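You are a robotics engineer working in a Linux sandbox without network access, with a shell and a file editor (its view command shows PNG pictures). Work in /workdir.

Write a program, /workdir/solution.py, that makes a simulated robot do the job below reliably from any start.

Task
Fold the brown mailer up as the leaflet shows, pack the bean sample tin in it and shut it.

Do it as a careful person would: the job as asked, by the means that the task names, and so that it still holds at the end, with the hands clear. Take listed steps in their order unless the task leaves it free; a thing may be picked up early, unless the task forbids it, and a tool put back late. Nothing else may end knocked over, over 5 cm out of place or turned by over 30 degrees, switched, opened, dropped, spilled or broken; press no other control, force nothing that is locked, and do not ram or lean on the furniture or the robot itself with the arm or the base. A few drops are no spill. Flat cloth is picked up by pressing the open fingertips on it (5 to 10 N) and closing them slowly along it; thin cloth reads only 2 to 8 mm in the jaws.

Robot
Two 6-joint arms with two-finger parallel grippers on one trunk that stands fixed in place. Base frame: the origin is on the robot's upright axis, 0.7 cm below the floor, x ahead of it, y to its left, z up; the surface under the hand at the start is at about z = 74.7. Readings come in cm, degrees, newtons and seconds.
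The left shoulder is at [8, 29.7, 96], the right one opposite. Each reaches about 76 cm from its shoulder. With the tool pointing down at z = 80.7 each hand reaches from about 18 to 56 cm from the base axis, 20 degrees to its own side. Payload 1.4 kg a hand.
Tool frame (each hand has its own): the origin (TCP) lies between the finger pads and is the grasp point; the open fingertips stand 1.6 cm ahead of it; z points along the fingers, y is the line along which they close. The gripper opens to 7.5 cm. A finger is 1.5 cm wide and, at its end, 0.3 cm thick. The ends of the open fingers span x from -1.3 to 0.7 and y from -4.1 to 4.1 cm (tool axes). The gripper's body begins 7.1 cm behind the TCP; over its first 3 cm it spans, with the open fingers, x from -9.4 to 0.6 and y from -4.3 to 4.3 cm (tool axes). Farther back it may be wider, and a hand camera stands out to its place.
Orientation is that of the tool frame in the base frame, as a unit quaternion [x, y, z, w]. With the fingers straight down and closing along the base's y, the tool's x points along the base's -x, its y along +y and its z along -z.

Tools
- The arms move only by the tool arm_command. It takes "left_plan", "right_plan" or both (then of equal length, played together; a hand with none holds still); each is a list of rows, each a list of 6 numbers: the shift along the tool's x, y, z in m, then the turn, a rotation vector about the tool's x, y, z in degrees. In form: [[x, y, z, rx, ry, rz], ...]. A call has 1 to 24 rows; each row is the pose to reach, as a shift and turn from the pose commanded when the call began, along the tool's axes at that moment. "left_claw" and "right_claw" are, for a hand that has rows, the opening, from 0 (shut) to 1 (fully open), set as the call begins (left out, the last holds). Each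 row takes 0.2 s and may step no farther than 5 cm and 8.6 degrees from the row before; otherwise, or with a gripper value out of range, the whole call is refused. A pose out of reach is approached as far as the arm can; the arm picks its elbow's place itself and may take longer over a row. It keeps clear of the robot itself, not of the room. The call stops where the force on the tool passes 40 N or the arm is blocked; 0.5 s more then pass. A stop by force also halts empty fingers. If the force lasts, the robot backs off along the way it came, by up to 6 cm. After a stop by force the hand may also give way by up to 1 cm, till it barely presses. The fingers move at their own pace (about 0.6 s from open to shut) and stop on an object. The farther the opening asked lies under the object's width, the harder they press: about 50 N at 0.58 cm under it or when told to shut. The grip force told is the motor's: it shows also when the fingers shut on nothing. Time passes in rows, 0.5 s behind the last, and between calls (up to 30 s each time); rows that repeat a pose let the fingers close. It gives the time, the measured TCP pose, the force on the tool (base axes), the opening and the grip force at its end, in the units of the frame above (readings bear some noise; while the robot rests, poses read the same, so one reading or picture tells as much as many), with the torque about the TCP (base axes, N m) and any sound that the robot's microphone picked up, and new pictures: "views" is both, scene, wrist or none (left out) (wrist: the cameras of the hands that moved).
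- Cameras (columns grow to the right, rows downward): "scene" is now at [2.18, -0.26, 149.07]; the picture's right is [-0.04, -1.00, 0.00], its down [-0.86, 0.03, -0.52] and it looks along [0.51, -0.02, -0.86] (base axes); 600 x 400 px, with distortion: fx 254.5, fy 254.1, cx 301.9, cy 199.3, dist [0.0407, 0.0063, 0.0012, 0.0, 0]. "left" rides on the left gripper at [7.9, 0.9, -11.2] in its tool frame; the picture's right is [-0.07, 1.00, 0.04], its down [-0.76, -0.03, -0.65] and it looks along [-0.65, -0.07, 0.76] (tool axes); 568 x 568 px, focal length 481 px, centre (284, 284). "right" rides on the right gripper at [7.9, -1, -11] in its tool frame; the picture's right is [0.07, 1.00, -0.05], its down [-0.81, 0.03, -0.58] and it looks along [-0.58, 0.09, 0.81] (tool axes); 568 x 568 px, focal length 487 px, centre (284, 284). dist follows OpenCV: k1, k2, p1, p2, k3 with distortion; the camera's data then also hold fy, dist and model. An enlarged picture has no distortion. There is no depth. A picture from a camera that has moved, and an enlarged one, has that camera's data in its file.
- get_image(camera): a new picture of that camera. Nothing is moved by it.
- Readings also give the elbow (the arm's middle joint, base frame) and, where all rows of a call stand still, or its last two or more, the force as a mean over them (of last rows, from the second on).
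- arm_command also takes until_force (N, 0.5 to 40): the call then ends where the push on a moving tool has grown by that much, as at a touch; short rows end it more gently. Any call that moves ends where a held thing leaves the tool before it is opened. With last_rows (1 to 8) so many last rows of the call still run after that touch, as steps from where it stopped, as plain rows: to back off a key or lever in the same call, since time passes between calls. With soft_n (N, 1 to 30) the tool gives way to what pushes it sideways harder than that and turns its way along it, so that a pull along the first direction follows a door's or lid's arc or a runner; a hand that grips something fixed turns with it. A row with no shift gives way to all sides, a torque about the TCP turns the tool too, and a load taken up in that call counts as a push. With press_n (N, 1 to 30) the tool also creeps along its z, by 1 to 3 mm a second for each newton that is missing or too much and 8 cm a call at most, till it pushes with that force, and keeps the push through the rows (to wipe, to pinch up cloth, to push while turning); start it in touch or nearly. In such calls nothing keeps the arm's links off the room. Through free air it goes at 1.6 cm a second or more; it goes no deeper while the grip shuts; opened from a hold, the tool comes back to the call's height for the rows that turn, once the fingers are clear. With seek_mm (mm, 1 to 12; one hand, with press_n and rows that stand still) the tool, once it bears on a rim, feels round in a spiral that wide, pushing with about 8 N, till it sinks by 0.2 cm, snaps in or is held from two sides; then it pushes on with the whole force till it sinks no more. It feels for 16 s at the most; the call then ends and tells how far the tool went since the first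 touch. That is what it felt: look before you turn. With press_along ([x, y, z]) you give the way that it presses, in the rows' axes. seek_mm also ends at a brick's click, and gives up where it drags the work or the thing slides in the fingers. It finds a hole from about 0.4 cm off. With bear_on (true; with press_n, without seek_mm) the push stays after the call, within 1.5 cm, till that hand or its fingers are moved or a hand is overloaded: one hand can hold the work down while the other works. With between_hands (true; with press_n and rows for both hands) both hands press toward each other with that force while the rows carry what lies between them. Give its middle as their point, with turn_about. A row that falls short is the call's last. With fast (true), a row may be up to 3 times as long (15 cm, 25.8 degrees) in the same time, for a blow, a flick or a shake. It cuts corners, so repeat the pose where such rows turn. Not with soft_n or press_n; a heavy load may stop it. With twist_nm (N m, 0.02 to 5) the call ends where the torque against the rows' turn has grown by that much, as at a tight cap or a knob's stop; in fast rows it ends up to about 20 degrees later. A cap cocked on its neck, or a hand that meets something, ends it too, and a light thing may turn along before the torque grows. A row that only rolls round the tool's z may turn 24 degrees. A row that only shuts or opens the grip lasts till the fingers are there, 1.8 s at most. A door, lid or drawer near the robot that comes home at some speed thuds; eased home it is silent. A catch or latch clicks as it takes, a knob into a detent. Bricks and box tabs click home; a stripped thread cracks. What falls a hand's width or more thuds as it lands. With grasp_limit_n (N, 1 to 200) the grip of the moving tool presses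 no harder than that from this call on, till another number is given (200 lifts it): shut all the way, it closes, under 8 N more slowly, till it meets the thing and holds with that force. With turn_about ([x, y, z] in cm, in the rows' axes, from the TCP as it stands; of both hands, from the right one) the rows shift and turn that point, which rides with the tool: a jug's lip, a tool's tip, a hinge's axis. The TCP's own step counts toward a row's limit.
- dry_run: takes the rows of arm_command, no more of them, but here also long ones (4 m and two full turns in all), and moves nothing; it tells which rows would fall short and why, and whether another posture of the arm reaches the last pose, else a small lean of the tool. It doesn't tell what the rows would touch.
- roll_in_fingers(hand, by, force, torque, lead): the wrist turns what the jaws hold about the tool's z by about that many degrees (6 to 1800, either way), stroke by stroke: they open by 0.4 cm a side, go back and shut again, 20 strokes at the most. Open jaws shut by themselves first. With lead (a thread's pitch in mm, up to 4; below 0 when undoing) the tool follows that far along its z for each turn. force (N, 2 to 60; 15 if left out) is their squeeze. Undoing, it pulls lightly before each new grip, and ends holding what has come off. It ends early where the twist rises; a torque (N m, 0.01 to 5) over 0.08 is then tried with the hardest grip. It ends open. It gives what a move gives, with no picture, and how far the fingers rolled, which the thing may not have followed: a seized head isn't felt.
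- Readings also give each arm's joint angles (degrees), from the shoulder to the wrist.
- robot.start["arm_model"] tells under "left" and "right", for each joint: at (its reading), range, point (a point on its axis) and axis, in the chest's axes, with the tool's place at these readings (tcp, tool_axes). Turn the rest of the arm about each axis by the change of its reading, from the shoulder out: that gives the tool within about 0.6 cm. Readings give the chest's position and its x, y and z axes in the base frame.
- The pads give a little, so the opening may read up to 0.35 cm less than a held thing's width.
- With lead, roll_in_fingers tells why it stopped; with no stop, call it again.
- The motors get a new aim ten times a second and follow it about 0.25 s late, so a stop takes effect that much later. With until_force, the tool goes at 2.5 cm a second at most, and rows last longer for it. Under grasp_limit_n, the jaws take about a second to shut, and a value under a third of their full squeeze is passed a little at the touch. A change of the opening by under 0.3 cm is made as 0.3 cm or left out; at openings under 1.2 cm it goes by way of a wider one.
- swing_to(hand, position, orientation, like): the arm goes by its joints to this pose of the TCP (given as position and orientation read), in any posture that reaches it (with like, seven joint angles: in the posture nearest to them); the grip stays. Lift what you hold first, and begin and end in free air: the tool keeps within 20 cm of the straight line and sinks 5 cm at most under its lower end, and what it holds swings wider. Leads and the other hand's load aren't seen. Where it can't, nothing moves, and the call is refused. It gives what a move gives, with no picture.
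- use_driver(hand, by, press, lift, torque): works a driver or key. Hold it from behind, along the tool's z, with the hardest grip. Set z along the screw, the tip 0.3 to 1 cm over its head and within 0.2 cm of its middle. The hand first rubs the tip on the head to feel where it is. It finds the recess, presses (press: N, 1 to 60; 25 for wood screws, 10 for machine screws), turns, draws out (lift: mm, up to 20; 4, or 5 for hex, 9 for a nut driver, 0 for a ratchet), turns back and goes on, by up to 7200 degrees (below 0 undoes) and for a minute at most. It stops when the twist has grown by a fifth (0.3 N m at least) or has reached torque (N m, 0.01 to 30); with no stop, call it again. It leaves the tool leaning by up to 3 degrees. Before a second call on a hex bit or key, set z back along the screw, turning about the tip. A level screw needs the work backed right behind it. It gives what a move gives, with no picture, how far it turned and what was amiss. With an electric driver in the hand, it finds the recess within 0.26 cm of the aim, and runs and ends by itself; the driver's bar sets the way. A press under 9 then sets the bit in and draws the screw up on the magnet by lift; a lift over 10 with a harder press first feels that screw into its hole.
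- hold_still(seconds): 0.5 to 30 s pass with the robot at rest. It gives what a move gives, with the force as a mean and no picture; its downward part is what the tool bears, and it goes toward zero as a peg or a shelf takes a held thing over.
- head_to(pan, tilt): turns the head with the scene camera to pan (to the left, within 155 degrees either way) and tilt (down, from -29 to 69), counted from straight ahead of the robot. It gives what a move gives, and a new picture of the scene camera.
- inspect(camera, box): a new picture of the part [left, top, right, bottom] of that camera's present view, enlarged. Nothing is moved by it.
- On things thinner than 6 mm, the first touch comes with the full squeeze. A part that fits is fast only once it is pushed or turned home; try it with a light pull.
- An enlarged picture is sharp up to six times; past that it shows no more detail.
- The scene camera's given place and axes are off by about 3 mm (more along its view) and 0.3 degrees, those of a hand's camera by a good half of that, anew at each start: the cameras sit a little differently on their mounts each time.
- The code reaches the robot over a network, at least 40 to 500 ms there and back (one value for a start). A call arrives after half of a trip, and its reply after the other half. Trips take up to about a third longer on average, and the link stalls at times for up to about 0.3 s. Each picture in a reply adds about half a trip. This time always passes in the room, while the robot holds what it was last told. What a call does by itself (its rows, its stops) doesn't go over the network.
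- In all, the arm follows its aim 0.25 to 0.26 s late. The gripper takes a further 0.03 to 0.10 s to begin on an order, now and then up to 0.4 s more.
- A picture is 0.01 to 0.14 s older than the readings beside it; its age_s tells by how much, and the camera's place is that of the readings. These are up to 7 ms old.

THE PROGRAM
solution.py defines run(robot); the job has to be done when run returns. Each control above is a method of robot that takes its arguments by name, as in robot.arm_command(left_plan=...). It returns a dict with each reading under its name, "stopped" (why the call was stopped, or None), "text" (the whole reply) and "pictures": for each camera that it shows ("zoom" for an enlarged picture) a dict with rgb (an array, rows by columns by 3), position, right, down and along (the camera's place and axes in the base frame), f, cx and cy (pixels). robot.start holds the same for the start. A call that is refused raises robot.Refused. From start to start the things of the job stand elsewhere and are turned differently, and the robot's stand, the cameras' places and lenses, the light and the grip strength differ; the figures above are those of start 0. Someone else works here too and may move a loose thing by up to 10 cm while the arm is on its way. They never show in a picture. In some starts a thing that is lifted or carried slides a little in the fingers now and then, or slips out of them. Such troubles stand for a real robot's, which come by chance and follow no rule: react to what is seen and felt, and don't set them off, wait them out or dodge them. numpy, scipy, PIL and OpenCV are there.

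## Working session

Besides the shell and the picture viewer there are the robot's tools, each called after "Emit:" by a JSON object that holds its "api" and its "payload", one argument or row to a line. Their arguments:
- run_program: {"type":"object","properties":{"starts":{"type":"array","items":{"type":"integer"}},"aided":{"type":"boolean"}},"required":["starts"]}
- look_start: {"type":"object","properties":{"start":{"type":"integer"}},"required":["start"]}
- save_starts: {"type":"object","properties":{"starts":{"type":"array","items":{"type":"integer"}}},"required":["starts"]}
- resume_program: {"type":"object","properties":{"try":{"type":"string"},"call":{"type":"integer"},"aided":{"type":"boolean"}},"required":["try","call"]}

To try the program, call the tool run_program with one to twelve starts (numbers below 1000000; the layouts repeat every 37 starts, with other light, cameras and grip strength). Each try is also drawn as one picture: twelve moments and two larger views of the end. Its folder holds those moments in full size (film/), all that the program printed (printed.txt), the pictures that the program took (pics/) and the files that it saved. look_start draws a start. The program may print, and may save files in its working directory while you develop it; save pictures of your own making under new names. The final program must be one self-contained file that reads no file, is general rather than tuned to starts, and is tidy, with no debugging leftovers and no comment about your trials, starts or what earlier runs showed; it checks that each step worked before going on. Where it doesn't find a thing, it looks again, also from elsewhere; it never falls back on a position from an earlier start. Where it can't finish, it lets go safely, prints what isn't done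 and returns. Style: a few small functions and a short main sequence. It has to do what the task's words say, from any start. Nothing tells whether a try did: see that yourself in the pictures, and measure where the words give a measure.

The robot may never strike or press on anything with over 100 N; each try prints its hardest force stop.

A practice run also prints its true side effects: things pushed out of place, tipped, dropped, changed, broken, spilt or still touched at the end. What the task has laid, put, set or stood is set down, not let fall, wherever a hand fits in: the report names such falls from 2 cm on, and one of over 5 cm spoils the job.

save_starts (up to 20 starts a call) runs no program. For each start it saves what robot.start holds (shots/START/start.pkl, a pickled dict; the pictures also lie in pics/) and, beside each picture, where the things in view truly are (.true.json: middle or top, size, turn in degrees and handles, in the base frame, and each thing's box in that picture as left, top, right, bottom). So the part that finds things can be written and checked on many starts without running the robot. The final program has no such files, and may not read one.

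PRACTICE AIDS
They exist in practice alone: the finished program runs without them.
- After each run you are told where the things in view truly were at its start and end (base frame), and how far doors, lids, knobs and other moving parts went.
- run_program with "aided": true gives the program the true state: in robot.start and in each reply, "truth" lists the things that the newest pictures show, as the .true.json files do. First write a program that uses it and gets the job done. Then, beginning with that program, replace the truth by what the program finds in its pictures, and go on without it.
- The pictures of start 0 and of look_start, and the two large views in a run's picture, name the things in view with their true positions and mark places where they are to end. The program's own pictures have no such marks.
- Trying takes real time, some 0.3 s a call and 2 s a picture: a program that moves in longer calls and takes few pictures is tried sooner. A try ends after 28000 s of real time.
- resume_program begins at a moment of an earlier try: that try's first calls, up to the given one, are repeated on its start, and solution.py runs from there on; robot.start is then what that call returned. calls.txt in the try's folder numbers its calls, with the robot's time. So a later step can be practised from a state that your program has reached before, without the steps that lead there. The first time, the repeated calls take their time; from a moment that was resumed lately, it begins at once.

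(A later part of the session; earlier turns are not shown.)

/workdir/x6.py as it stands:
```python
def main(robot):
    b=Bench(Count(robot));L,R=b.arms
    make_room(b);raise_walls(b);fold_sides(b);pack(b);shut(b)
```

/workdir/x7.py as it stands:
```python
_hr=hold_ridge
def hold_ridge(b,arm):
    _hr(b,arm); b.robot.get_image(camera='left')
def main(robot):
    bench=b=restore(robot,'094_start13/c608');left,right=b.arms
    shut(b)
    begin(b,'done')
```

```bash
cd /workdir && wc -l m[1-9]_*.py xd.py x6.py x7.py && cat m2_motion.py
```

```text
  147 m1_geom.py
  153 m2_motion.py
  129 m3_model.py
  222 m4_vision.py
   89 m4_wision.py
  158 m5_bench.py
  256 m6_skills.py
  131 m6_tidy.py
  269 m7_steps.py
  122 m8_shut.py
  172 m9_main.py
  116 xd.py
    3 x6.py
    7 x7.py
 1974 total

STIFFNESS = np.radians([80, 80, 80, 10, 10, 10]) * 100
FRICTION = np.array([.42, 1.65, 1.0, 1.4, 1.1, 1.0])
PLAY, FLEX = np.array([.16, .1, 0, .15, .22, .33]), .06
USUAL_ERRORS = -.45 * np.isin(np.arange(24), (8, 9))
ERROR_SPREAD = np.repeat([2.5, 2.5, .3, .3, .6, .2, .15, .2], 3)
MID_JOINTS = np.array([25, 35, 75, 65, 90, 0])


class Arm:
    """One soft arm: where it truly is, and what to command so that it gets to a pose."""

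    def __init__(self, name, side, reading):
        self.name, self.side = name, side
        self.errors, self.friction, self.sag = USUAL_ERRORS, FRICTION, np.zeros(6)
        self.load, self.contact, self.unsure = NOTHING, NIL, False
        self.take(reading)
        self.command = self.read
        self.goal = self.pose()

    def take(self, reading):
        R = Rotation.from_quat(reading[self.name + '_orientation']).as_matrix()
        self.read = Pose(reading[self.name + '_position'] + TCP_TO_TIP * R[:, 2], R)
        self.gap = reading[self.name + '_finger_gap']
        self.q = inverse(self.side, *self.read[:2])[0]

    def dead_band(self, q):
        return self.friction * [1, np.clip(.6 + .65 * sin(q[1]), .5, 1.3), 1, 1, 1, 1]

    def lag(self):
        return inverse(self.side, *self.command[:2])[0] - self.q + self.sag

    def link_angles(self):
        free = np.clip(self.lag(), -FRICTION, FRICTION)
        return self.q - PLAY * free / FRICTION - FLEX * (self.lag() - free)

    def corrected(self, q, errors):
        """The true pose at these angles; errors are joint zeros, joint gains, the shoulder's shift and tilt."""
        p, R = forward(self.side, q + errors[:6] + errors[6:12] * (q - MID_JOINTS) / 50)[:2]
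        tilt = turn(errors[15:18])
        return Pose(tilt @ (p - shoulder(self.side)) + shoulder(self.side) + errors[12:15], tilt @ R)

    def pose(self):
        return self.corrected(self.link_angles(), self.errors)

    def angles_for(self, pose):
        back, root = turn(-self.errors[15:18]), shoulder(self.side)
        q, margin = inverse(self.side, back @ (pose.p - self.errors[12:15] - root) + root, back @ pose.R)
        return q - self.errors[:6] - self.errors[6:12] * (q - MID_JOINTS) / 50, margin

    def balls(self, pose, gap=None):
        load = np.column_stack([pose.p + self.load[:, :3] @ pose.R.T, self.load[:, 3]])
        return np.vstack([arm_balls(self.side, inverse(self.side, *pose[:2])[0], self.gap if gap is None else gap), load])

    def body(self):
        """The arm's balls where it is and where it is told to be, with a wide berth round the forearm."""
        balls = np.vstack([self.balls(self.pose()), self.balls(self.command)])
        return balls + (balls > 4) * [0, 0, 0, 5]

    def learn_friction(self, rests):
        """Fit each joint's friction and sag to how far it trailed its command at these rests."""
        bands = np.array([self.dead_band(q) * np.sign(lag) * (abs(lag) > .4 * self.dead_band(q)) for q, lag in rests])
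        lags = np.array([lag for _, lag in rests]) * (bands != 0)
        terms = [np.column_stack([band, band != 0]) for band in bands.T]
        scale, bias = np.transpose([np.linalg.solve(A.T @ A + np.eye(2), A.T @ extra)
                                    for A, extra in zip(terms, (lags - bands).T)])
        self.friction, self.sag = self.friction * (1 + scale), self.sag - bias

    def strain(self, q, force):
        p, R, places, spins = forward(self.side, q)
        return np.cross(spins, p + R @ self.contact - places) @ force / STIFFNESS

    def commands(self, path):
        """Poses to command along a path: each joint leads by its friction and by the force wanted."""
        last, way, found = None, np.zeros(6), []
        for pose in path:
            q = self.angles_for(pose)[0]
            strain = self.strain(q, pose.force)
            q = q + FLEX * strain
            way, last = way if last is None else np.clip(.7 * way + (q - last) / .08, -1, 1), q
            lead = way * self.dead_band(q) + strain
            q = np.clip(q + lead + PLAY * np.clip(lead / FRICTION, -1, 1) - self.sag, JOINT_LOW, JOINT_HIGH)
            found.append(Pose(*forward(self.side, q)[:2], pose.force))
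        return found

    def rows(self, commands):
        p, R, _ = self.command
        return [[*((R.T @ (c.p - TCP_TO_TIP * c.R[:, 2] - p) + TCP_TO_TIP * Z) / 100).tolist(),
                 *turn_of(R.T @ c.R).tolist()] for c in commands]


def in_rows(aims):
    """The aims for one or both arms after the first, with steps between them no longer than a row may be."""
    rows = aims[:1]
    for aim in aims[1:]:
        count = max(step_count(a, b, 4.6, 8.4) for a, b in zip(rows[-1], aim))
        rows += zip(*(between(a, b, count) for a, b in zip(rows[-1], aim)))
    return rows[1:]


class Rig:
    """The robot with both arms."""

    def __init__(self, robot):
        self.robot = robot
        self.arms = self.left, self.right = Arm('left', 1, robot.start), Arm('right', -1, robot.start)
        self.reply, self.clicks = robot.start, 0

    def take(self, reply):
        self.reply = reply
        self.clicks += sum(line.count('click') for line in reply['text'].split('\n') if 'heard' in line)
        for arm in self.arms:
            arm.take(reply)
        return reply

    def move(self, ways, step=2.5, gap=None, **options):
        """Lead each arm of ways through its poses, in step with the other. False if they were stopped."""
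        paths = {arm: [arm.goal if arm.goal.force.any() else arm.pose()] for arm in ways}
        for k in range(max(map(len, ways.values()))):
            goals = {arm: way[min(k, len(way) - 1)] for arm, way in ways.items()}
            count = max(step_count(paths[arm][-1], goals[arm], step, 2 + 1.5 * step) for arm in ways)
            for arm in ways:
                paths[arm] += between(paths[arm][-1], goals[arm], count)
                arm.goal = goals[arm]
        for path in paths.values():
            path.insert(-1, between(*path[-2:], 4)[2])
        aims = list(zip(*(arm.commands(paths[arm])[1:] for arm in ways)))
        if gap is not None:
            options[next(iter(ways)).name + '_claw'] = min(1., gap / 7.5)
        while aims:
            aims = in_rows([[arm.command for arm in ways]] + aims)
            if self.send(dict(zip(ways, zip(*aims[:24]))), options):
                aims = aims[24:]
            elif (slip := re.search(r'row (\d+).*left the tool', self.reply['text'])) and not any(len(arm.load) for arm in ways):
                aims = aims[int(slip[1]) - 1:]
            else:
                return False
        return True

    def send(self, commands, options):
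        plans = {arm.name + '_plan': arm.rows(poses) for arm, poses in commands.items()}
        reply = self.take(self.robot.arm_command(**plans, **options))
        done = not reply['stopped'] and 'out of reach' not in reply['text']
        for arm, poses in commands.items():
            arm.command, arm.unsure = poses[-1] if done else arm.read, arm.unsure or not done
        return done

    def swing(self, arm, pose):
        """Go to a pose in free air by the joints; after it the commanded pose is known for sure."""
        self.take(self.robot.swing_to(hand=arm.name, position=(pose.p - TCP_TO_TIP * pose.R[:, 2]).tolist(),
                                      orientation=Rotation.from_matrix(pose.R).as_quat().tolist()))
        arm.command, arm.goal, arm.unsure = pose, arm.pose(), False
```

```bash
cd /workdir && cat m1_geom.py m3_model.py xd.py x6.py
```

```text
"""Fold the brown mailer as its leaflet shows, pack the bean sample tin and shut it.

Lengths are in cm, angles in degrees, forces in N. A hand's position is that of its fingertips.
The mailer's own axes: U to its right, V towards its lid, Z up, from the table under its middle.
"""
import re
from collections import namedtuple
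from itertools import islice, product, starmap

import cv2
import numpy as np
from scipy.ndimage import map_coordinates
from scipy.optimize import least_squares
from scipy.spatial import ConvexHull
from scipy.spatial.distance import cdist
from scipy.spatial.transform import Rotation

U, V, Z = np.eye(3)
NIL, NOTHING = np.zeros(3), np.zeros((0, 4))
Pose = namedtuple('Pose', 'p R force', defaults=[NIL])


class Failed(Exception):
    """A step could not be done."""


# ---------------------------------------------------------------- geometry

def sin(a):
    return np.sin(np.radians(a))


def cos(a):
    return np.cos(np.radians(a))


def atan(y, x):
    return np.degrees(np.arctan2(y, x))


def norm(v):
    return np.linalg.norm(v, axis=-1)


def unit(v):
    return np.asarray(v, float) / norm(v)[..., None]


def turn(vector):
    return cv2.Rodrigues(np.radians(np.asarray(vector, float)))[0]


def turn_of(R):
    return Rotation.from_matrix(R).as_rotvec(degrees=True)


def axes(z, x):
    """The orientation with this z axis whose x axis is nearest to x."""
    z = unit(z)
    y = unit(np.cross(z, x))
    return np.column_stack([np.cross(y, z), y, z])


def between(a, b, count):
    """So many even steps from pose a to pose b, without a itself."""
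    swing = turn_of(a.R.T @ b.R)
    return [Pose(a.p + k * (b.p - a.p), a.R @ turn(k * swing), a.force + k * (b.force - a.force))
            for k in np.arange(1, count + 1) / count]


def step_count(a, b, shift, angle):
    return int(max(norm(b.p - a.p) / shift, norm(turn_of(a.R.T @ b.R)) / angle, norm(b.force - a.force) / 4)) + 1


# ---------------------------------------------------------------- the arms

UPPER_ARM, FOREARM, WRIST, ELBOW_BEND = 26.4, 25.22, 7.39, 14.1
TOOL = np.array([4.4, 0, 18.4])
TCP_TO_TIP = 1.6
MOUNT_FRONT, MOUNT_TOP, MOUNT_SHADOW = 15.5, 89.3, 22
JOINT_LOW = np.array([-148, -88, 2, -88, 2, -118])
JOINT_HIGH = np.array([173, 118, 175, 88, 178, 118])


def shoulder(side):
    return np.array([6, 30 * side, 96.])


def inverse(side, p, R):
    """Joint angles for a pose, and how far they are from the nearest limit."""
    d = p - R @ TOOL - shoulder(side)
    heading = atan(d[1], d[0])
    out, across, _ = turn(heading * Z).T
    pitch = atan(R[:, 2] @ out, R[2, 2]) % 360
    yaw = np.degrees(np.arcsin(np.clip(R[:, 2] @ across, -1, 1)))
    r, h = d @ out - 2 - WRIST * sin(pitch), d[2] - WRIST * cos(pitch)
    fold = (r * r + h * h - UPPER_ARM ** 2 - FOREARM ** 2) / (2 * UPPER_ARM * FOREARM)
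    elbow = np.degrees(np.arccos(np.clip(fold, -1, 1)))
    lift = atan(r, h) - atan(FOREARM * sin(elbow), UPPER_ARM + FOREARM * cos(elbow))
    x = cos(pitch) * out - sin(pitch) * Z
    q = np.array([-side * heading, lift, elbow + ELBOW_BEND, pitch - lift - elbow - ELBOW_BEND,
                  90 + side * yaw, side * atan(x @ R[:, 1], x @ R[:, 0])])
    return q, min(*(q - JOINT_LOW), *(JOINT_HIGH - q), 5 * (UPPER_ARM + FOREARM - np.hypot(r, h)), 5 * (d @ out - 8))


def forward(side, q):
    """Position and orientation at these joint angles, with the joints' places and axes."""
    out, across, _ = turn(-side * q[0] * Z).T
    pitch = q[1:4].sum()
    slopes = np.array([90, q[1], q[1] + q[2] - ELBOW_BEND, pitch, pitch + 90])[:, None]
    links = sin(slopes) * out + cos(slopes) * Z
    places = shoulder(side) + np.cumsum([NIL, *links[:4] * [[2], [UPPER_ARM], [FOREARM], [WRIST]], NIL], 0)
    R = np.column_stack([links[4], across, links[3]]) @ turn(side * (90 - q[4]) * U) @ turn(-side * q[5] * Z)
    return (places[-1] + R @ TOOL, R, places,
            np.array([-side * Z, across, across, across, -side * links[4], -side * R[:, 2]]))


def hand_balls(gap):
    """Balls (x, y, z, radius) that make up a gripper and its camera, in the hand's axes."""
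    finger = [(0, .15, .5, .5), (0, .3, 1.5, .6), (-1.3, .3, 1.5, .6), *((x, .45, 3, .75) for x in (-.1, -1.5, -2.8)),
              *((x, 1, 5, 1.1) for x in (-.5, -2.5, -4.6)), *((x, 1.4, 7, 1.5) for x in (-.8, -3.2, -5.6, -8))]
    return np.array([(x, s * (gap / 2 + y), -back, r) for s in (1, -1) for x, y, back, r in finger]
                    + [(x, y, -9.1, 1.9) for x in (-1, -4.4, -7.8) for y in (-3, 0, 3)]
                    + [(-4.4, 0, -back, 3.1) for back in (12, 15, 18.4)]
                    + [(1, 0, -13.5, 1.3), (4, 0, -13.5, 1.3), (7.9, 0, -12.7, 2.5)])


SHUT_HAND = hand_balls(0)


def arm_balls(side, q, gap):
    p, R, places, spins = forward(side, q)
    hand = SHUT_HAND.copy()
    hand[:26, 1] += np.sign(hand[:26, 1]) * gap / 2
    hand[:, :3] = p + hand[:, :3] @ R.T
    limb = [*np.linspace(places[2], places[3], 6), places[4] + 5.5 * side * spins[4]]
    return np.vstack([hand, np.column_stack([limb, [6.5, 5, 4.5, 4.5, 4.5, 4.5, 3.8]])])


def ball_gap(some, others):
    return (cdist(some[:, :3], others[:, :3]) - some[:, 3:] - others[:, 3]).min(initial=99)



def mount_gap(balls):
    x, _, z, r = balls.T
    return min(np.hypot(np.maximum(x - MOUNT_FRONT, 0), np.maximum(z - MOUNT_TOP, 0)) - r) - 1.5

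# ---------------------------------------------------------------- the mailer

TABLE_GUESS = 74.2
TIN, LABEL = (12.5, 5.5, 3.4), (4.4, 7.5)
CARD = .3
HALF_WIDTH, HALF_DEPTH, WALL = 10.85, 6.65, 6.25
Panel = namedtuple('Panel', 'parent hinge out corners')


def make_panels():
    """Each panel of the flat blank: its parent, a point of its crease, the way it extends, its corners."""
    def both(half):
        return half + [(-u, v) for u, v in half[::-1]]

    ear = [(10.5, 6.95), (16.3, 6.95), (16.65, 7.3), (16.65, 11.15), (14.2, 12.48), (10.5, 12.73)]
    table = {
        'base': (None, NIL, NIL, both([(10.85, -6.65), (10.85, 6.65)])),
        'front': ('base', 6.65, -V, both([(.4, -11.93), (.85, -12.28), (1.05, -12.9), (10.5, -12.9), (10.5, -6.65)])),
        'back': ('base', 6.65, V, both([(10.5, 6.65), (10.5, 12.9)])),
        'lid': ('back', 12.9, V, both([(9.7, 12.9), (9.7, 25.85)])),
        'tuck': ('lid', 25.85, V, both([(9.25, 25.85), (9.25, 29.3), (9.08, 30.2), (8.58, 30.93), (7.85, 31.43),
                                        (6.95, 31.6)]))}
    for side, s in (('right ', 1), ('left ', -1)):
        for name, (parent, crease, corners) in {
            'outer': ('base', 10.85, [(10.85, -6.65), (11.3, -6.8), (17.1, -6.8), (17.1, 6.8), (11.3, 6.8),
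                                      (10.85, 6.65)]),
            'top': (side + 'outer', 17.1, [(17.1, -6.4), (17.8, -6.4), (17.8, 6.4), (17.1, 6.4)]),
            'inner': (side + 'top', 17.8, [(u, v) for v, u in both([(6.4, 17.8), (6.08, 23.85), (4.75, 23.85),
                                                                    (4.5, 24.15), (2.45, 24.15), (2.2, 23.85)])]),
            'back ear': ('back', 10.5, ear),
            'front ear': ('front', 10.5, [(u, -v) for u, v in ear]),
            'wing': ('lid', 9.7, [(9.7, 13.2), (10.6, 13.36), (11.5, 13.85), (12.4, 14.62), (13.3, 15.72),
                                  (14.2, 17.1), (15.05, 18.7), (15.05, 23.35), (9.7, 25.25)])}.items():
            table[side + name] = (parent, crease, s * U, [(s * u, v) for u, v in corners])
    return {name: Panel(parent, crease * out + CARD / 2 * Z, out, np.array([(u, v, CARD / 2) for u, v in corners]))
            for name, (parent, crease, out, corners) in table.items()}


def rim_points(corners):
    return np.vstack([np.linspace(a, b, int(norm(b - a)) + 1, endpoint=False)
                      for a, b in zip(corners, np.roll(corners, -1, 0))])


def cover(corners):
    """Points spread over a panel and along its rim."""
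    inside = [(u, v, CARD / 2) for u, v in product(np.arange(-24, 32, 1.2), repeat=2)
              if cv2.pointPolygonTest(np.float32(corners[:, :2]), (u, v), True) > .5]
    return np.array([*rim_points(corners), *inside])


PANELS = make_panels()
COVER = {name: cover(panel.corners) for name, panel in PANELS.items()}


def family(name):
    """A panel and all that hangs on it."""
    return [name] + [kin for child in PANELS if PANELS[child].parent == name for kin in family(child)]


RIMS = {name: ConvexHull(np.vstack([PANELS[kin].corners[:, :2] for kin in family(name)])).equations for name in PANELS}


class Mailer:
    """Where the mailer lies (x, y, the table's z, yaw) and how far each crease is folded."""

    def __init__(self, place, folds=None):
        self.place, self.folds = np.array(place, float), dict(folds or dict.fromkeys(PANELS, 0.))

    def world(self, points):
        return self.place[:3] + points @ turn(self.place[3] * Z).T

    def local(self, points):
        return (points - self.place[:3]) @ turn(self.place[3] * Z)

    def hand(self, pose):
        R = turn(self.place[3] * Z)
        return Pose(self.world(pose.p), R @ pose.R, R @ pose.force)

    def folded(self, name, points):
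        """Where points of a panel of the flat blank are now, in the mailer's axes."""
        while name != 'base':
            panel = PANELS[name]
            points = panel.hinge + (points - panel.hinge) @ turn(self.folds[name] * np.cross(panel.out, Z)).T
            name = panel.parent
        return points

    def frames(self):
        """How each panel is turned and shifted from its place in the flat blank."""
        found = {'base': (np.eye(3), NIL)}
        for name, (parent, hinge, out, _) in list(PANELS.items())[1:]:
            R, t = found[parent]
            turned = R @ turn(self.folds[name] * (out[1] * U - out[0] * V))
            found[name] = turned, t + (R - turned) @ hinge
        return map(np.array, zip(*found.values()))

    def bent(self, name, angle):
        return Mailer(self.place, {**self.folds, name: angle})

    def ways(self, name):
        """The way a panel extends now, and the way it goes when it is folded further."""
        root, out, up = self.folded(name, np.array([NIL, PANELS[name].out, Z]))
        return out - root, up - root

    def angle_of(self, name, point):
        """How far a panel would have to be folded to pass through this point."""
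        out, up = self.bent(name, 0).ways(name)
        arm = point - self.folded(name, PANELS[name].hinge)
        return (atan(arm @ up, arm @ out) + 90) % 360 - 90

    def swept(self, name, top):
        return np.vstack([self.bent(name, angle).balls(family(name)) for angle in np.arange(top, self.folds[name], -12)])

    def balls(self, names=PANELS):
        points = np.vstack([self.folded(name, COVER[name]) for name in names])
        points = self.world(points[points[:, 2] > CARD])
        return np.column_stack([points, np.full(len(points), CARD)])


    def footprint(self):
        points = self.world(np.vstack([self.folded(name, COVER[name][::2]) for name in PANELS]) * (U + V) + TIN[2] / 2 * Z)
        return np.column_stack([points, np.full(len(points), CARD)])


def tin_balls(place):
    if place is None:
        return NOTHING
    points = np.array(list(product(np.linspace(-4.8, 4.8, 5), (-1.3, 1.3), [TIN[2] / 2])))
    return np.column_stack([place[:3] + points @ turn(place[3] * Z).T, np.full(len(points), 2.)])

# ---- dev helpers
import pickle, time, os
np.set_printoptions(precision=1, suppress=True, linewidth=200)
_take = Rig.take
def take(self, reply):
    for l in reply['text'].split('\n'):
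        if not l.startswith(('t:', 'left_', 'right_', 'chest', 'head', 'stops so')) and 'joints allow' not in l and 'pics/' not in l: print('  >>', l[:130])
    track(self, reply.get('truth'))
    return _take(self, reply)
Rig.take = take
class Count:
    def __init__(s, robot, n=0): s.r, s.n, s.start, s.Refused = robot, n, robot.start, robot.Refused
    def __getattr__(s, k):
        def f(**kw):
            r = getattr(s.r, k)(**kw); s.n += 1; return r
        return f
def short(n): return n.replace('brown mailer', '').replace(' wall', '').replace('lid wing', 'wing').replace(' flap', '').strip()
def true_place(truth):
    T = {short(t['name']): t for t in truth}; m = T.get('')
    if m is None: return None
    A = [(0, 0)]; B = [m['centre'][:2]]
    for n in ('front', 'back', 'left outer', 'right outer'):
        if n in T: A += [PANELS[n].hinge[:2]]; B += [T[n]['pivot'][:2]]
    A = np.array(A) @ [1, 1j]; B = np.array(B) @ [1, 1j]
    a = np.angle(((B - B.mean()) * np.conj(A - A.mean())).sum() + 10 * np.exp(1j * np.radians(m['yaw']))); o = B.mean() - A.mean() * np.exp(1j * a)
    return np.array([o.real, o.imag, m['centre'][2], np.degrees(a), m['tilt']])
SHOTS = []
USE_TRUTH = True
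QUIET = True
def track(b, T):
    if not T: return
    if not hasattr(b, 'tf'): b.tf = dict.fromkeys(PANELS, 0.); b.tp = None; b.shown = dict(b.tf)
    b.fresh = set()
    for t in T:
        if 'now' in t and short(t['name']) in PANELS: b.tf[short(t['name'])] = t['now']; b.fresh.add(short(t['name']))
    p = true_place(T)
    if p is not None and (b.tp is None or len(b.fresh) > 4 or norm(p - b.tp) > .7): b.tp = p
def changes(b):
    o = ''
    for n, v in b.tf.items():
        if abs(v - b.shown[n]) > (.7 if n in ('front', 'back') and v > 84 else 2.5): o += '%s=%.0f ' % (sh(n), v); b.shown[n] = v
    return o
def sh(n): return n.replace('left ', 'L').replace('right ', 'R').replace(' ear', 'E')
_print = print
def print(*a, **k):
    with open('full.txt', 'a') as f: _print(*a, **k, file=f)
    if not QUIET or str(a[0]).startswith(('EXC', 'Trying', 'While', 'Not', 'END')): _print(*a, **k)
def note(b, tag='', arm=None):
    if not hasattr(b, 'bias'): return
    o = ''
    if arm: o += '%s tip %s err %s m%d ' % (arm.name[0], b.mailer.local(arm.pose().p), b.mailer.local(arm.pose().p) - b.mailer.local(arm.goal.p), arm.angles_for(arm.goal)[1])
    d = b.tp[:4] + b.bias - b.mailer.place
    if norm(d[:3]) > .3 or abs(d[3]) > 1 or b.tp[4]: o += 'MOVED %s tilt %d ' % (d, b.tp[4])
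    print('  ', b.robot.n, tag, o + changes(b))
def trace(b, arm, extra):
    if not hasattr(b, 'bias'): return
    keep = dict(b.shown); note(b, '~ x%s' % extra, arm); b.shown = keep
def checked(b, pic, seen):
    if not hasattr(b, 'bias'):
        SHOTS.append((b.robot.n, pic, None, None, np.vstack([a.balls(a.pose()) for a in b.arms]), b.mailer.place, dict(b.mailer.folds), set(b.locked)))
        print('  SEE', len(SHOTS) - 1, seen.place, ' '.join('%s=%.0f' % (sh(n), v) for n, v in seen.folds.items() if abs(v) > 4 and n not in b.locked)); return seen
    track(b, b.seen.get('truth')); tr = Mailer(b.tp[:4] + b.bias, b.tf); tr.place[2] = seen.place[2]
    SHOTS.append((b.robot.n, pic, tr.place.copy(), dict(b.tf), np.vstack([a.balls(a.pose()) for a in b.arms]), b.mailer.place, dict(b.mailer.folds), set(b.locked)))
    print('  LOOK', len(SHOTS) - 1, 'moved', (tr.place - b.mailer.place)[[0, 1, 3]], changes(b), '| vision', (seen.place - tr.place)[[0, 1, 3]],
          ' '.join('%s %.0f/%.0f' % (sh(n), seen.folds[n], v) for n, v in b.tf.items() if abs(seen.folds[n] - v) > 4.5 and n not in b.locked))
    tr.folds.update(dict.fromkeys(b.locked, 90))
    return tr if USE_TRUTH else seen
AIMS = []
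def begin(b, aim):
    AIMS.append(aim)
    if len(AIMS) > 60 or (AIMS[-3:] == [aim] * 3 and aim.startswith(('fold', 'raise'))) or AIMS.count(aim) > 1 and aim.startswith('lock'): raise KeyError('dev stop at ' + aim)
    if hasattr(b, 'tf') and not hasattr(b, 'bias') and aim.startswith('fold'): b.bias = b.mailer.place - b.tp[:4]; print('bias', b.bias)
    print('##', b.robot.n, aim, '%.0fs' % (time.time() - T0)); save(b, 'c%d' % b.robot.n)
T0 = time.time()
def save(b, name):
    r = b.robot; b.robot = None; st = dict(b.__dict__); st['arms'] = [{**a.__dict__, 'views': []} for a in b.arms]; st['holder'] = b.holder and b.holder.name; st['seen'] = None; st['mailer'] = b.mailer.__dict__; del st['left'], st['right']
    pickle.dump((r.n, st), open(name + '.ck', 'wb')) if False else open(name + '.ck', 'wb').write(pickle.dumps((r.n, plain(st)))); b.robot = r
def plain(x):
    if isinstance(x, Pose): return ('POSE', *x)
    if isinstance(x, dict): return {k: plain(v) for k, v in x.items()}
    if isinstance(x, list): return [plain(v) for v in x]
    return x
def restore(robot, *paths):
    def off(path):
        st = pickle.load(open('/workdir/runs/' + path + '.ck', 'rb'))[1]['reply']
        return sum(norm(np.subtract(st[k + '_position'], robot.start[k + '_position'])) for k in ('left', 'right')) + abs(st['t'] - robot.start['t']) / 5
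    path = min(paths, key=off); print('from', path, off(path))
    n, st = pickle.load(open('/workdir/runs/' + path + '.ck', 'rb')); b = Bench(Count(robot, n))
    for a, d in zip(b.arms, st.pop('arms')): a.__dict__.update({k: Pose(*v[1:]) if isinstance(v, tuple) else v for k, v in d.items()})
    b.mailer.__dict__.update(st.pop('mailer')); del st['robot']; b.__dict__.update(st)
    if b.grip is not None: b.grip = Pose(*b.grip[1:]); b.holder = getattr(b, b.holder); b.held = b.held or ('front' if b.grip.p[1] < -5 else None)
    return b
def run(robot):
    try: main(robot)
    except Exception as e:
        import traceback; print('EXC', repr(e), [(f.name, f.lineno) for f in traceback.extract_tb(e.__traceback__)][1:])
    print('END %.0fs' % (time.time() - T0)); robot.head_to(pan=-150, tilt=-25)
    pickle.dump(SHOTS, open('shots.pkl', 'wb')); pickle.dump(LOG, open('log.pkl', 'wb'))
_send = Rig.send
def send(self, commands, options):
    n = max(map(len, commands.values())); P = [commands.get(a, [a.command] * n) for a in self.arms]
    g = [ball_gap(self.left.balls(l), self.right.balls(r)) for l, r in zip(*P)]; k = int(np.argmin(g))
    if g[k] < 1:
        A, B = self.left.balls(P[0][k]), self.right.balls(P[1][k]); G = cdist(A[:, :3], B[:, :3]) - A[:, 3:] - B[:, 3]
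        print('  ARMS %.1f' % g[k], *np.unravel_index(G.argmin(), G.shape))
    for a in commands:
        q, m = min((inverse(a.side, *c[:2]) for c in commands[a]), key=lambda t: t[1])
        if m < 1: print('  LIMIT', a.name, q)
    ok = _send(self, commands, options)
    for a in commands: LOG.append((a.side, ok, a.q, inverse(a.side, *commands[a][-1][:2])[0], commands[a][-1].force, self.reply[a.name + '_ft_force'], self.reply[a.name + '_torque'], a.pose().p - a.goal.p))
    return ok
LOG = []
Rig.send = send
def state(b,tag,arm):
    if hasattr(b,'tf'): print('  ',b.robot.n,tag,'%.2f'%arm.gap,' '.join('%s%.1f'%('' if n in b.fresh else '?',b.tf[n]) for n in ['front','back',*family(arm.name+' outer')]),'clicks',b.clicks)
def main(robot):
    b=Bench(Count(robot));L,R=b.arms
    make_room(b);raise_walls(b);fold_sides(b);pack(b);shut(b)
```

```bash
cd /workdir && cat m5_bench.py m6_skills.py
```

```text
# ---------------------------------------------------------------- the bench

PARKED = np.array([-60, -15, 95, 72, 90, 0])


class Bench(Rig):
    """The robot with all that it knows of the table, the leaflet, the mailer and the tin."""

    def __init__(self, robot):
        super().__init__(robot)
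        self.mailer = Mailer([0, 0, TABLE_GUESS, 0])
        self.tin = self.station = self.edge = self.wide = self.holder = self.grip = self.held = None
        self.fence, self.locked, self.tops = NOTHING, set(), {}
        self.random = np.random.default_rng(0)

    def inland(self, points):
        """How far points lie from the table's edge."""
        return (points @ self.edge[0] - self.edge[1]).min(-1)

    def things(self):
        return np.vstack([self.fence, tin_balls(self.tin), self.mailer.balls()])

    def other(self, arm):
        return self.left if arm is self.right else self.right

    def room(self, arm, pose, things, touching=False):
        """The least distance of the arm from these things, the robot's mount and the table."""
        balls = arm.balls(pose)
        _, _, z, r = balls.T
        return min(ball_gap(balls, things), mount_gap(balls), (z - r)[r > 1.2 * touching].min() - self.mailer.place[2])

    def route(self, arm, goal):
        """A way through free air, even in the joints, with detours as far as they are needed."""
        other = self.other(arm)
        things = np.vstack([self.things(), other.body() + [0, 0, 0, 2]])
        ends = np.array([arm.link_angles(), arm.angles_for(goal)[0]])
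        rooms = [min(3, self.room(arm, pose, things) - .3) for pose in (arm.pose(), goal)]
        for attempt in range(600 * (arm.angles_for(goal)[1] > -2)):
            detour = self.random.normal(size=(2, 6)) * [1, 1, 1, 1, .6, 1] + [0, -1, 0, 0, 0, 0]
            knots = np.linspace(*ends, 4) + np.pad(detour, ((1, 1), (0, 0))) * min(attempt / 5, 25)
            knots[1:3] = np.clip(knots[1:3], JOINT_LOW + [8, 8, 40, 8, 8, 8], JOINT_HIGH - 8)
            way = [arm.corrected(q, arm.errors) for a, b in zip(knots, knots[1:])
                   for q in np.linspace(a, b, int(max(abs(b - a) / [3, 3, 3, 5, 5, 6])) + 2)[1:]]
            if all(arm.angles_for(pose)[1] > -8 and self.room(arm, pose, things) >
                   min(3, *(r + norm(pose.p - end.p) / 6 for r, end in zip(rooms, (way[0], goal)))) for pose in way):
                return way
        raise Failed(f'the {arm.name} hand finds no free way')

    def travel(self, arm, goal, gap=None, **options):
        arm.contact = NIL
        if gap is not None and abs(gap - arm.gap) > .3:
            self.move({arm: [arm.goal]}, gap=gap)
        if not self.move({arm: self.route(arm, goal)}, step=4.4, **options):
            raise Failed(f'the {arm.name} hand was stopped on its way')

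    def park(self, *arms):
        for arm in arms:
            if max(abs(arm.q - PARKED)) > 6:
                self.travel(arm, arm.corrected(PARKED, arm.errors))
            if arm.unsure:
                self.swing(arm, Pose(*forward(arm.side, PARKED)[:2]))

    def look_wide(self, pan=12, tilt=56):
        self.wide = self.take(self.robot.head_to(pan=pan, tilt=tilt))['pictures']['scene']
        return self.wide

    def look_close(self, point, width):
        half = np.array([width / 2, width / 3])
        middle = np.clip(project(self.wide, point), half, [600, 400] - half)
        box = np.r_[middle - half, middle + half].astype(int).tolist()
        self.seen = self.robot.inspect(camera='scene', box=box)
        return self.seen['pictures']['zoom']

    def look_from(self, arm):
        return true_picture(arm, self.robot.get_image(camera=arm.name)['pictures'][arm.name])


GAZES = (12, 56), (-15, 56), (35, 58), (10, 45)
BLANK_CORNERS = [(s * u, v, 0) for u, v in ((17, -8), (17, 8), (12, 14), (10, 25)) for s in (1, -1)]


def find_blank(bench, height_spread=.001):
    for gaze in GAZES:
        place = spot_blank(bench.look_wide(*gaze), bench.mailer.place[2])
        if place is not None:
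            place, support = fit_blank(bench.look_close(Mailer(place).world(6 * V), 240), place, height_spread)
            if support > 120:
                bench.mailer = Mailer(place)
                return
    raise Failed('the flat mailer was not found')


def survey(bench):
    """Find the blank, the table's edge, the leaflet and the tin."""
    bench.move({arm: [Pose(*forward(arm.side, q)[:2]) for q in np.linspace(arm.q, [arm.q[0], *PARKED[1:]], 4)]
                for arm in bench.arms}, step=4)
    bench.park(*bench.arms)
    find_blank(bench, 1.5)
    bench.edge, bench.fence = map_table(bench.wide, bench.mailer)
    find_tin(bench)


def find_tin(bench):
    """Look for the tin from the head, and then behind the mailer from the right hand."""
    def views():
        for gaze in GAZES[:2]:
            for place in spot_tin(bench.look_wide(*gaze), table):
                yield bench.look_close(place[:3] + TIN[2] * Z, 102), place
        for pose in viewpoints(bench, bench.right, 5, [(22, 4, 0), (19, 15, 0), (15, 26, 0), (4, 22, 0)]):
            bench.travel(bench.right, pose)
            pic = bench.look_from(bench.right)
            yield from product([pic], spot_tin(pic, table))
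    table, bench.tin = bench.mailer.place[2], None
    bench.tin = next((place for place in starmap(fit_tin, views()) if place is not None), None)
    bench.park(bench.right)
    if bench.tin is None:
        raise Failed('the tin was not found')


def find_both(bench):
    find_blank(bench)
    find_tin(bench)


def viewpoints(bench, arm, count, spots):
    """Poses, as unlike each other as can be, from which the hand's camera sees these spots in the mailer's axes."""
    things, found = bench.things(), []
    for _ in range(1500):
        lean, tilt, roll, distance = bench.random.uniform([-5, -10, -110, 25], [35, 50, 110, 32])
        R = turn(-lean * V) @ turn(-arm.side * tilt * U) @ axes(-Z, -U) @ turn(roll * Z)
        spot = bench.mailer.world(bench.random.choice(spots))
        pose = Pose(spot - R @ ([7.9, 0, -12.7] + distance * unit([-.4, 0, 1])), R)
        q, margin = arm.angles_for(pose)
        if margin > 10 and bench.inland(spot) > 5 and spot[0] > 26 and bench.room(arm, pose, things) > 4.5:
            found.append((q / [15, 20, 25, 25, 20, 50], pose))
    chosen = [min(found, key=lambda view: norm(view[0] - np.mean([q for q, _ in found], 0)))]
    while len(chosen) < count:
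        chosen.append(max(found, key=lambda view: min(norm(view[0] - q) for q, _ in chosen)))
    return [pose for _, pose in chosen[:1] + sorted(chosen[1:], key=lambda view: view[0][5])]


def calibrate(bench, arm, count):
    """Learn how the arm truly stands at its readings, from its camera's pictures of the flat blank."""
    for _ in range(3):
        rests, views, mailer = [], [], bench.mailer
        for pose in viewpoints(bench, arm, count, BLANK_CORNERS):
            bench.travel(arm, pose)
            bench.take(bench.robot.hold_still(seconds=.5))
            rests.append((arm.q, arm.lag()))
            views.append(take_view(arm, mailer, bench.robot.get_image(camera=arm.name)['pictures'][arm.name]))
        bench.park(arm)
        arm.learn_friction(rests)
        find_blank(bench)
        print('  calibrated', arm.name, bench.mailer.place - mailer.place)
        if max(abs(bench.mailer.place - mailer.place)) < .4 and fit_arm(arm, views) > count / 2:
            return
    raise Failed(f'the {arm.name} arm could not be calibrated')

# ---------------------------------------------------------------- handling card

def tip(point, z, x=-V, force=NIL):
    return Pose(np.array(point, float), axes(z, x), np.array(force, float))


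def slant(right, front=0):
    """The way the fingers point when the hand leans so far to the right and to the front."""
    return unit([-sin(right) * cos(front), sin(front), -cos(right) * cos(front)])


def shifted(pose, by, force=NIL):
    return Pose(pose.p + by, pose.R, np.array(force, float))


def backed(pose, by=7):
    return shifted(pose, -by * pose.R[:, 2])


def reach(bench, arm, pose, gap=0):
    bench.travel(arm, bench.mailer.hand(pose), gap)


def bracing(grip, pose):
    """The holding hand's pose that takes up half of the other hand's sideways push."""
    return grip._replace(force=grip.force - .55 * pose.force * (U + V))


def stroke(bench, arm, poses, step=1., **options):
    """Lead a hand through poses that are given in the mailer's axes."""
    ways = {arm: poses}
    if bench.grip is not None:
        ways[bench.other(arm)] = [bench.grip if bench.held == 'ears' else bracing(bench.grip, pose) for pose in poses]
    if not bench.move({arm: list(map(bench.mailer.hand, way)) for arm, way in ways.items()}, step, **options):
        raise Failed(f'the {arm.name} hand was stopped')


def withdraw(bench, arm, *shifts):
    """Stop pushing, and go by these shifts along the mailer's axes."""
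    now = Pose(bench.mailer.local(arm.pose().p), turn(-bench.mailer.place[3] * Z) @ arm.pose().R)
    stroke(bench, arm, [shifted(now, by) for by in np.cumsum([NIL, *shifts], 0)], 1.5)


def pinch(bench, arm, pose, thickness):
    stroke(bench, arm, [pose] * 5, gap=0, grasp_limit_n=200)
    note(bench, 'pinched %.2f' % arm.gap, arm)
    if not .7 * thickness - .11 < arm.gap < thickness + .3:
        raise Failed(f'the card is not in the {arm.name} fingers')


def first_good(options, ease):
    """The first of these options whose ease reaches 1, or else the best one."""
    tried = []
    for option in options:
        tried.append((ease(option), option))
        if tried[-1][0] >= 1:
            break
    return max(tried, key=lambda pair: pair[0])[1]


def leeway(bench, arm, way):
    """How freely the arm can be led through these poses: 1 is ample, 0 is at a limit."""
    things, way = np.vstack([bench.fence, bench.other(arm).body()]), list(map(bench.mailer.hand, way))
    return min(min(arm.angles_for(pose)[1] / 9, inverse(arm.side, *command[:2])[1] / 7, mount_gap(arm.balls(command)) / 1.5,
                   ball_gap(arm.balls(command), things) / 1.5) for pose, command in zip(way, arm.commands(way)))


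HOLD_LEANS = (15, 10), (15, 25), (15, -10), (22, 0), (30, 10), (30, 25), (30, -10), (36, -3), (15, 40), (45, 10), (45, -10), (42, 25)


def blunt(R):
    """Whether shut fingers so turned press with both tips; with one tip under the other they pick up thin sheets."""
    return abs(R[2, 1]) < .53


def hold(bench, arm, spots, way, force, swept=NOTHING):
    """Press the card down at one of these spots, clear of the other hand's way."""
    other, hand = bench.other(arm), bench.mailer.hand
    hardest = max(way, key=lambda pose: norm(pose.force[:2]))
    way = list(map(hand, way))
    passing = np.vstack([other.balls(pose, 2) for pose in (way + other.commands(way))[::-1 - len(way) // 6]]) + [0, 0, 0, 1]
    things = np.vstack([bench.things(), swept, passing])

    def ease(grip):
        commands = arm.commands([hand(grip), hand(bracing(grip, hardest))])
        margin = min(arm.angles_for(hand(grip))[1], *(inverse(arm.side, *c[:2])[1] for c in commands)) / 4 - 1
        if margin < 0 or bench.inland(hand(grip).p) < 1.5 or max(norm(c.p - hand(grip).p) for c in commands) > 13.5:
            return -9
        balls = np.vstack([arm.balls(c) for c in commands])
        room = min(1, margin, bench.room(arm, hand(grip), things, True), ball_gap(balls, passing), mount_gap(balls))
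        return room - 4 * (1 + grip.force[2] / force)
    hands = [axes(slant(-arm.side * right, front), turn(roll * Z) @ -V) for (right, front), roll in
             product(HOLD_LEANS, (0, 30, -30, 60, -60, 90, -90))]
    grip = first_good((Pose(np.array((*spot, CARD)[:3]), R, -force * share * Z)
                       for share, R, spot in product((1, .85, .72, .6), filter(blunt, hands), spots)), ease)
    print('  hold', grip.p[:2], grip.R[:, 2], grip.R[:, 0], round(grip.force[2]), round(ease(grip), 1))
    if ease(grip) < -4:
        raise Failed(f'the {arm.name} hand finds no hold')
    bear_down(bench, arm, grip)


def bear_down(bench, arm, grip):
    reach(bench, arm, shifted(grip, 2.5 * Z))
    stroke(bench, arm, [shifted(grip, NIL), grip])
    bench.holder, bench.grip = arm, grip


def let_go(bench, upright=False):
    arm, grip, held = bench.holder, bench.grip, bench.held
    bench.holder = bench.grip = bench.held = None
    if held == 'front':
        bench.mailer.folds['front'] = 90 if upright else 48
        grip = front_grip(arm, max(60, bench.mailer.folds['front']))
    if held in ('front', 'side'):
        stroke(bench, arm, [shifted(grip, NIL, -6 * Z)])
        stroke(bench, arm, [shifted(grip, NIL)], gap=4)
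    withdraw(bench, arm, -5.5 * (held in ('front', 'side')) * grip.R[:, 2], 3 * Z)


Edge = namedtuple('Edge', 'panel spot R push bend')


def prying(mailer, edge, angle, extra=0):
    bend = edge.bend * min(1, angle / 18) + extra
    return pushing(mailer, edge.panel, angle, (*edge.spot, 0), edge.R, bend, edge.push)


def pry(bench, arm, edge, top):
    """Butt the fingertips against a panel's free edge and carry it up by friction. Gives the angle reached."""
    mailer, out = bench.mailer, PANELS[edge.panel].out
    start = prying(mailer, edge, 0)
    seat = Z if bench.inland(mailer.world(start.p)) > 0 else Z / 8
    reach(bench, arm, shifted(start, 1.8 * out + 3 * Z))
    stroke(bench, arm, [shifted(start, off * out, -down * seat - inward * out) for off, down, inward in
                        ((1.2, 0, 0), (1.2, 4, 0), (.1, 4, 7), (.1, 8, 3), (.1, 6, edge.push), (0, 0, edge.push))], .7)
    reached, extra = -9, 1
    while extra < 8:
        finger = mailer.local(arm.pose().p)
        angle = mailer.angle_of(edge.panel, finger)
        miss = (finger - prying(mailer, edge, angle).p) @ out
        print('%.0f' % angle, end=' ')
        if abs(miss) > 1.5:
            break
        reached, extra = angle, extra + .5 * (angle < reached + 1)
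        if reached > top:
            break
        stroke(bench, arm, [prying(mailer, edge, max(angle, 0) + 4, extra)], .15)
    withdraw(bench, arm, (3 + 6 * (1 - cos(min(reached, 90)))) * out)
    note(bench, 'pried')
    return reached


def pushing(mailer, name, angle, point, R, force, inward=0):
    """The pose that pushes on this point of a panel when that is folded so far."""
    mailer = mailer.bent(name, angle)
    along, up = mailer.ways(name)
    return Pose(mailer.folded(name, np.array(point, float)), R, force * up - inward * along)


def touching(mailer, name, spot, R, force=0):
    """The pose at which the shut fingers, with their tips over this spot of a panel's face, just touch it."""
    frame = mailer.folded(name, np.array([spot, NIL, U, V, -Z if spot[2] else Z]))
    point, ways = frame[0], frame[2:] - frame[1]
    balls = SHUT_HAND[:, :3] @ (ways @ R).T + (*spot[:2], 0)
    aside = (balls[:, :2] @ RIMS[name][:, :2].T + RIMS[name][:, 2]).max(1, initial=0)
    over = aside < SHUT_HAND[:, 3]
    off = max(balls[over, 2] + np.sqrt(SHUT_HAND[over, 3] ** 2 - aside[over] ** 2))
    return Pose(point - off * ways[2], R, force * ways[2]), off


def cheapest_path(costs, steps):
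    """One choice from each row of costs, such that they are least together with the steps between them."""
    total, links = costs[0], []
    for row in costs[1:]:
        links.append((total + steps).argmin(1))
        total = (total + steps).min(1) + row
    path = [total.argmin()]
    for link in links[::-1]:
        path.insert(0, link[path[0]])
    return path


def plan_fold(bench, arm, name, spots, states, doors):
    """Hands' orientations for pushing on these spots of a panel through these states of the mailer.

    They keep clear of all else, and in the states numbered by doors the hand can be drawn back."""
    hands = np.array([axes(slant(-arm.side * out, front), -V + Z) @ turn(roll * Z) for out, front, roll in
                      product(range(-15, 76, 15), range(-15, 61, 15), range(-120, 121, 20))])

    def strain(pose, things, least):
        margin = arm.angles_for(pose)[1]
        return 99 if margin < least else max(0, 12 + least - margin) / 5 + 2 * max(0, 2 - bench.room(arm, pose, things, True))

    def cost(k, R, things):
        pose, off = touching(states[k], name, spots[k], R)
        found = 99 if off > 5 or pose.p[2] < .2 else off + strain(bench.mailer.hand(pose), things, 6)
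        return found + (k in doors and found < 99 and strain(bench.mailer.hand(backed(pose)), things, 1))
    costs, fixed = [], np.vstack([bench.fence, tin_balls(bench.tin), bench.other(arm).body()])
    for k, state in enumerate(states):
        things = np.vstack([fixed, state.balls(set(PANELS) - set(family(name)))])
        costs.append([cost(k, R, things) for R in hands])
    path = cheapest_path(np.array(costs), 4 * np.expm1(3 - np.einsum('aij,bij->ab', hands, hands)))
    print('  plan', name, np.array([row[k] for row, k in zip(costs, path)]), [(k // 78 * 15 - 15, k // 13 % 6 * 15 - 15, k % 13 * 20 - 120) for k in map(int, path[::len(path) // 2 - 1 or 1])])
    if max(row[k] for row, k in zip(costs, path)) > 15:
        raise Failed(f'the {arm.name} hand has no room at the {name}')
    return hands[path]


Sweep = namedtuple('Sweep', 'name way out rest')


def plan_sweep(bench, arm, name, spot, top, rest, force, by=None, give=None, start=None):
    """Plan to fold a crease to the top angle by a spot of its panel, or of the one named, while another gives way.

    With start, the fingers begin on that spot and slide over to the other."""
    mailer, now, start, by = bench.mailer, bench.mailer.folds[name], np.array(start or spot, float), by or name
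    way, radius = np.sign(top - now), (start - PANELS[name].hinge) @ PANELS[name].out
    angles = np.linspace(now - way * (4 + 60 / radius), top, int(abs(top - now) / 14) + 3)
    spots = start + np.clip(way * (angles - now - 10) / 55, 0, 1)[:, None] * (spot - start)
    forces = force * np.clip(way * (angles - now) / (12 + .8 * max(0, now)), 0, 1)
    states = [mailer.bent(name, angle) for angle in angles]
    for (state, spot, force), (kin, stiffness) in product(zip(states, spots, forces), (give or {}).items()):
        lever = state.folded(by, spot) - state.folded(kin, PANELS[kin].hinge)
        state.folds[kin] += np.cross(lever, force * state.ways(by)[1]) @ np.cross(*state.ways(kin)) / stiffness
    out = max(0, np.argmin(abs(angles - rest)) - 1)
    hands = plan_fold(bench, arm, by, spots, states, (0, out))
    return Sweep(name, [touching(state, by, *push)[0] for state, *push in zip(states, spots, hands, forces)], out, rest)


def sweep(bench, arm, plan):
    """Push a panel as planned, let it spring back to its rest, and draw the fingers off it."""
    name, way, out, rest = plan
    reach(bench, arm, backed(way[0]))
    stroke(bench, arm, way[:1], 1.5)
    follow(bench, arm, way[1:] + way[-1:])
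    note(bench, 'top', arm)
    bench.mailer.folds[name] = rest
    stroke(bench, arm, eased(way[:out:-1]) + [backed(way[out], 0), backed(way[out])], 1.5)


def eased(way):
    return [pose._replace(force=pose.force / 2) for pose in way]


def follow(bench, arm, way, watched=U + V + Z):
    """Go through poses one by one, and push harder or softer wherever the fingers trail or run ahead."""
    extra = NIL
    for pose in way:
        arm.goal = arm.pose()._replace(force=arm.goal.force)
        stroke(bench, arm, [shifted(pose, NIL, pose.force + extra)], .7)
        miss = (pose.p - bench.mailer.local(arm.pose().p)) * watched
        extra = np.clip(extra + .9 * np.clip(miss, -1.2, 1.2), -3.5, 3.5)
        trace(bench, arm, extra)
        if norm(miss) > 2.8:
            raise Failed(f'the {arm.name} hand strayed from its way')
```

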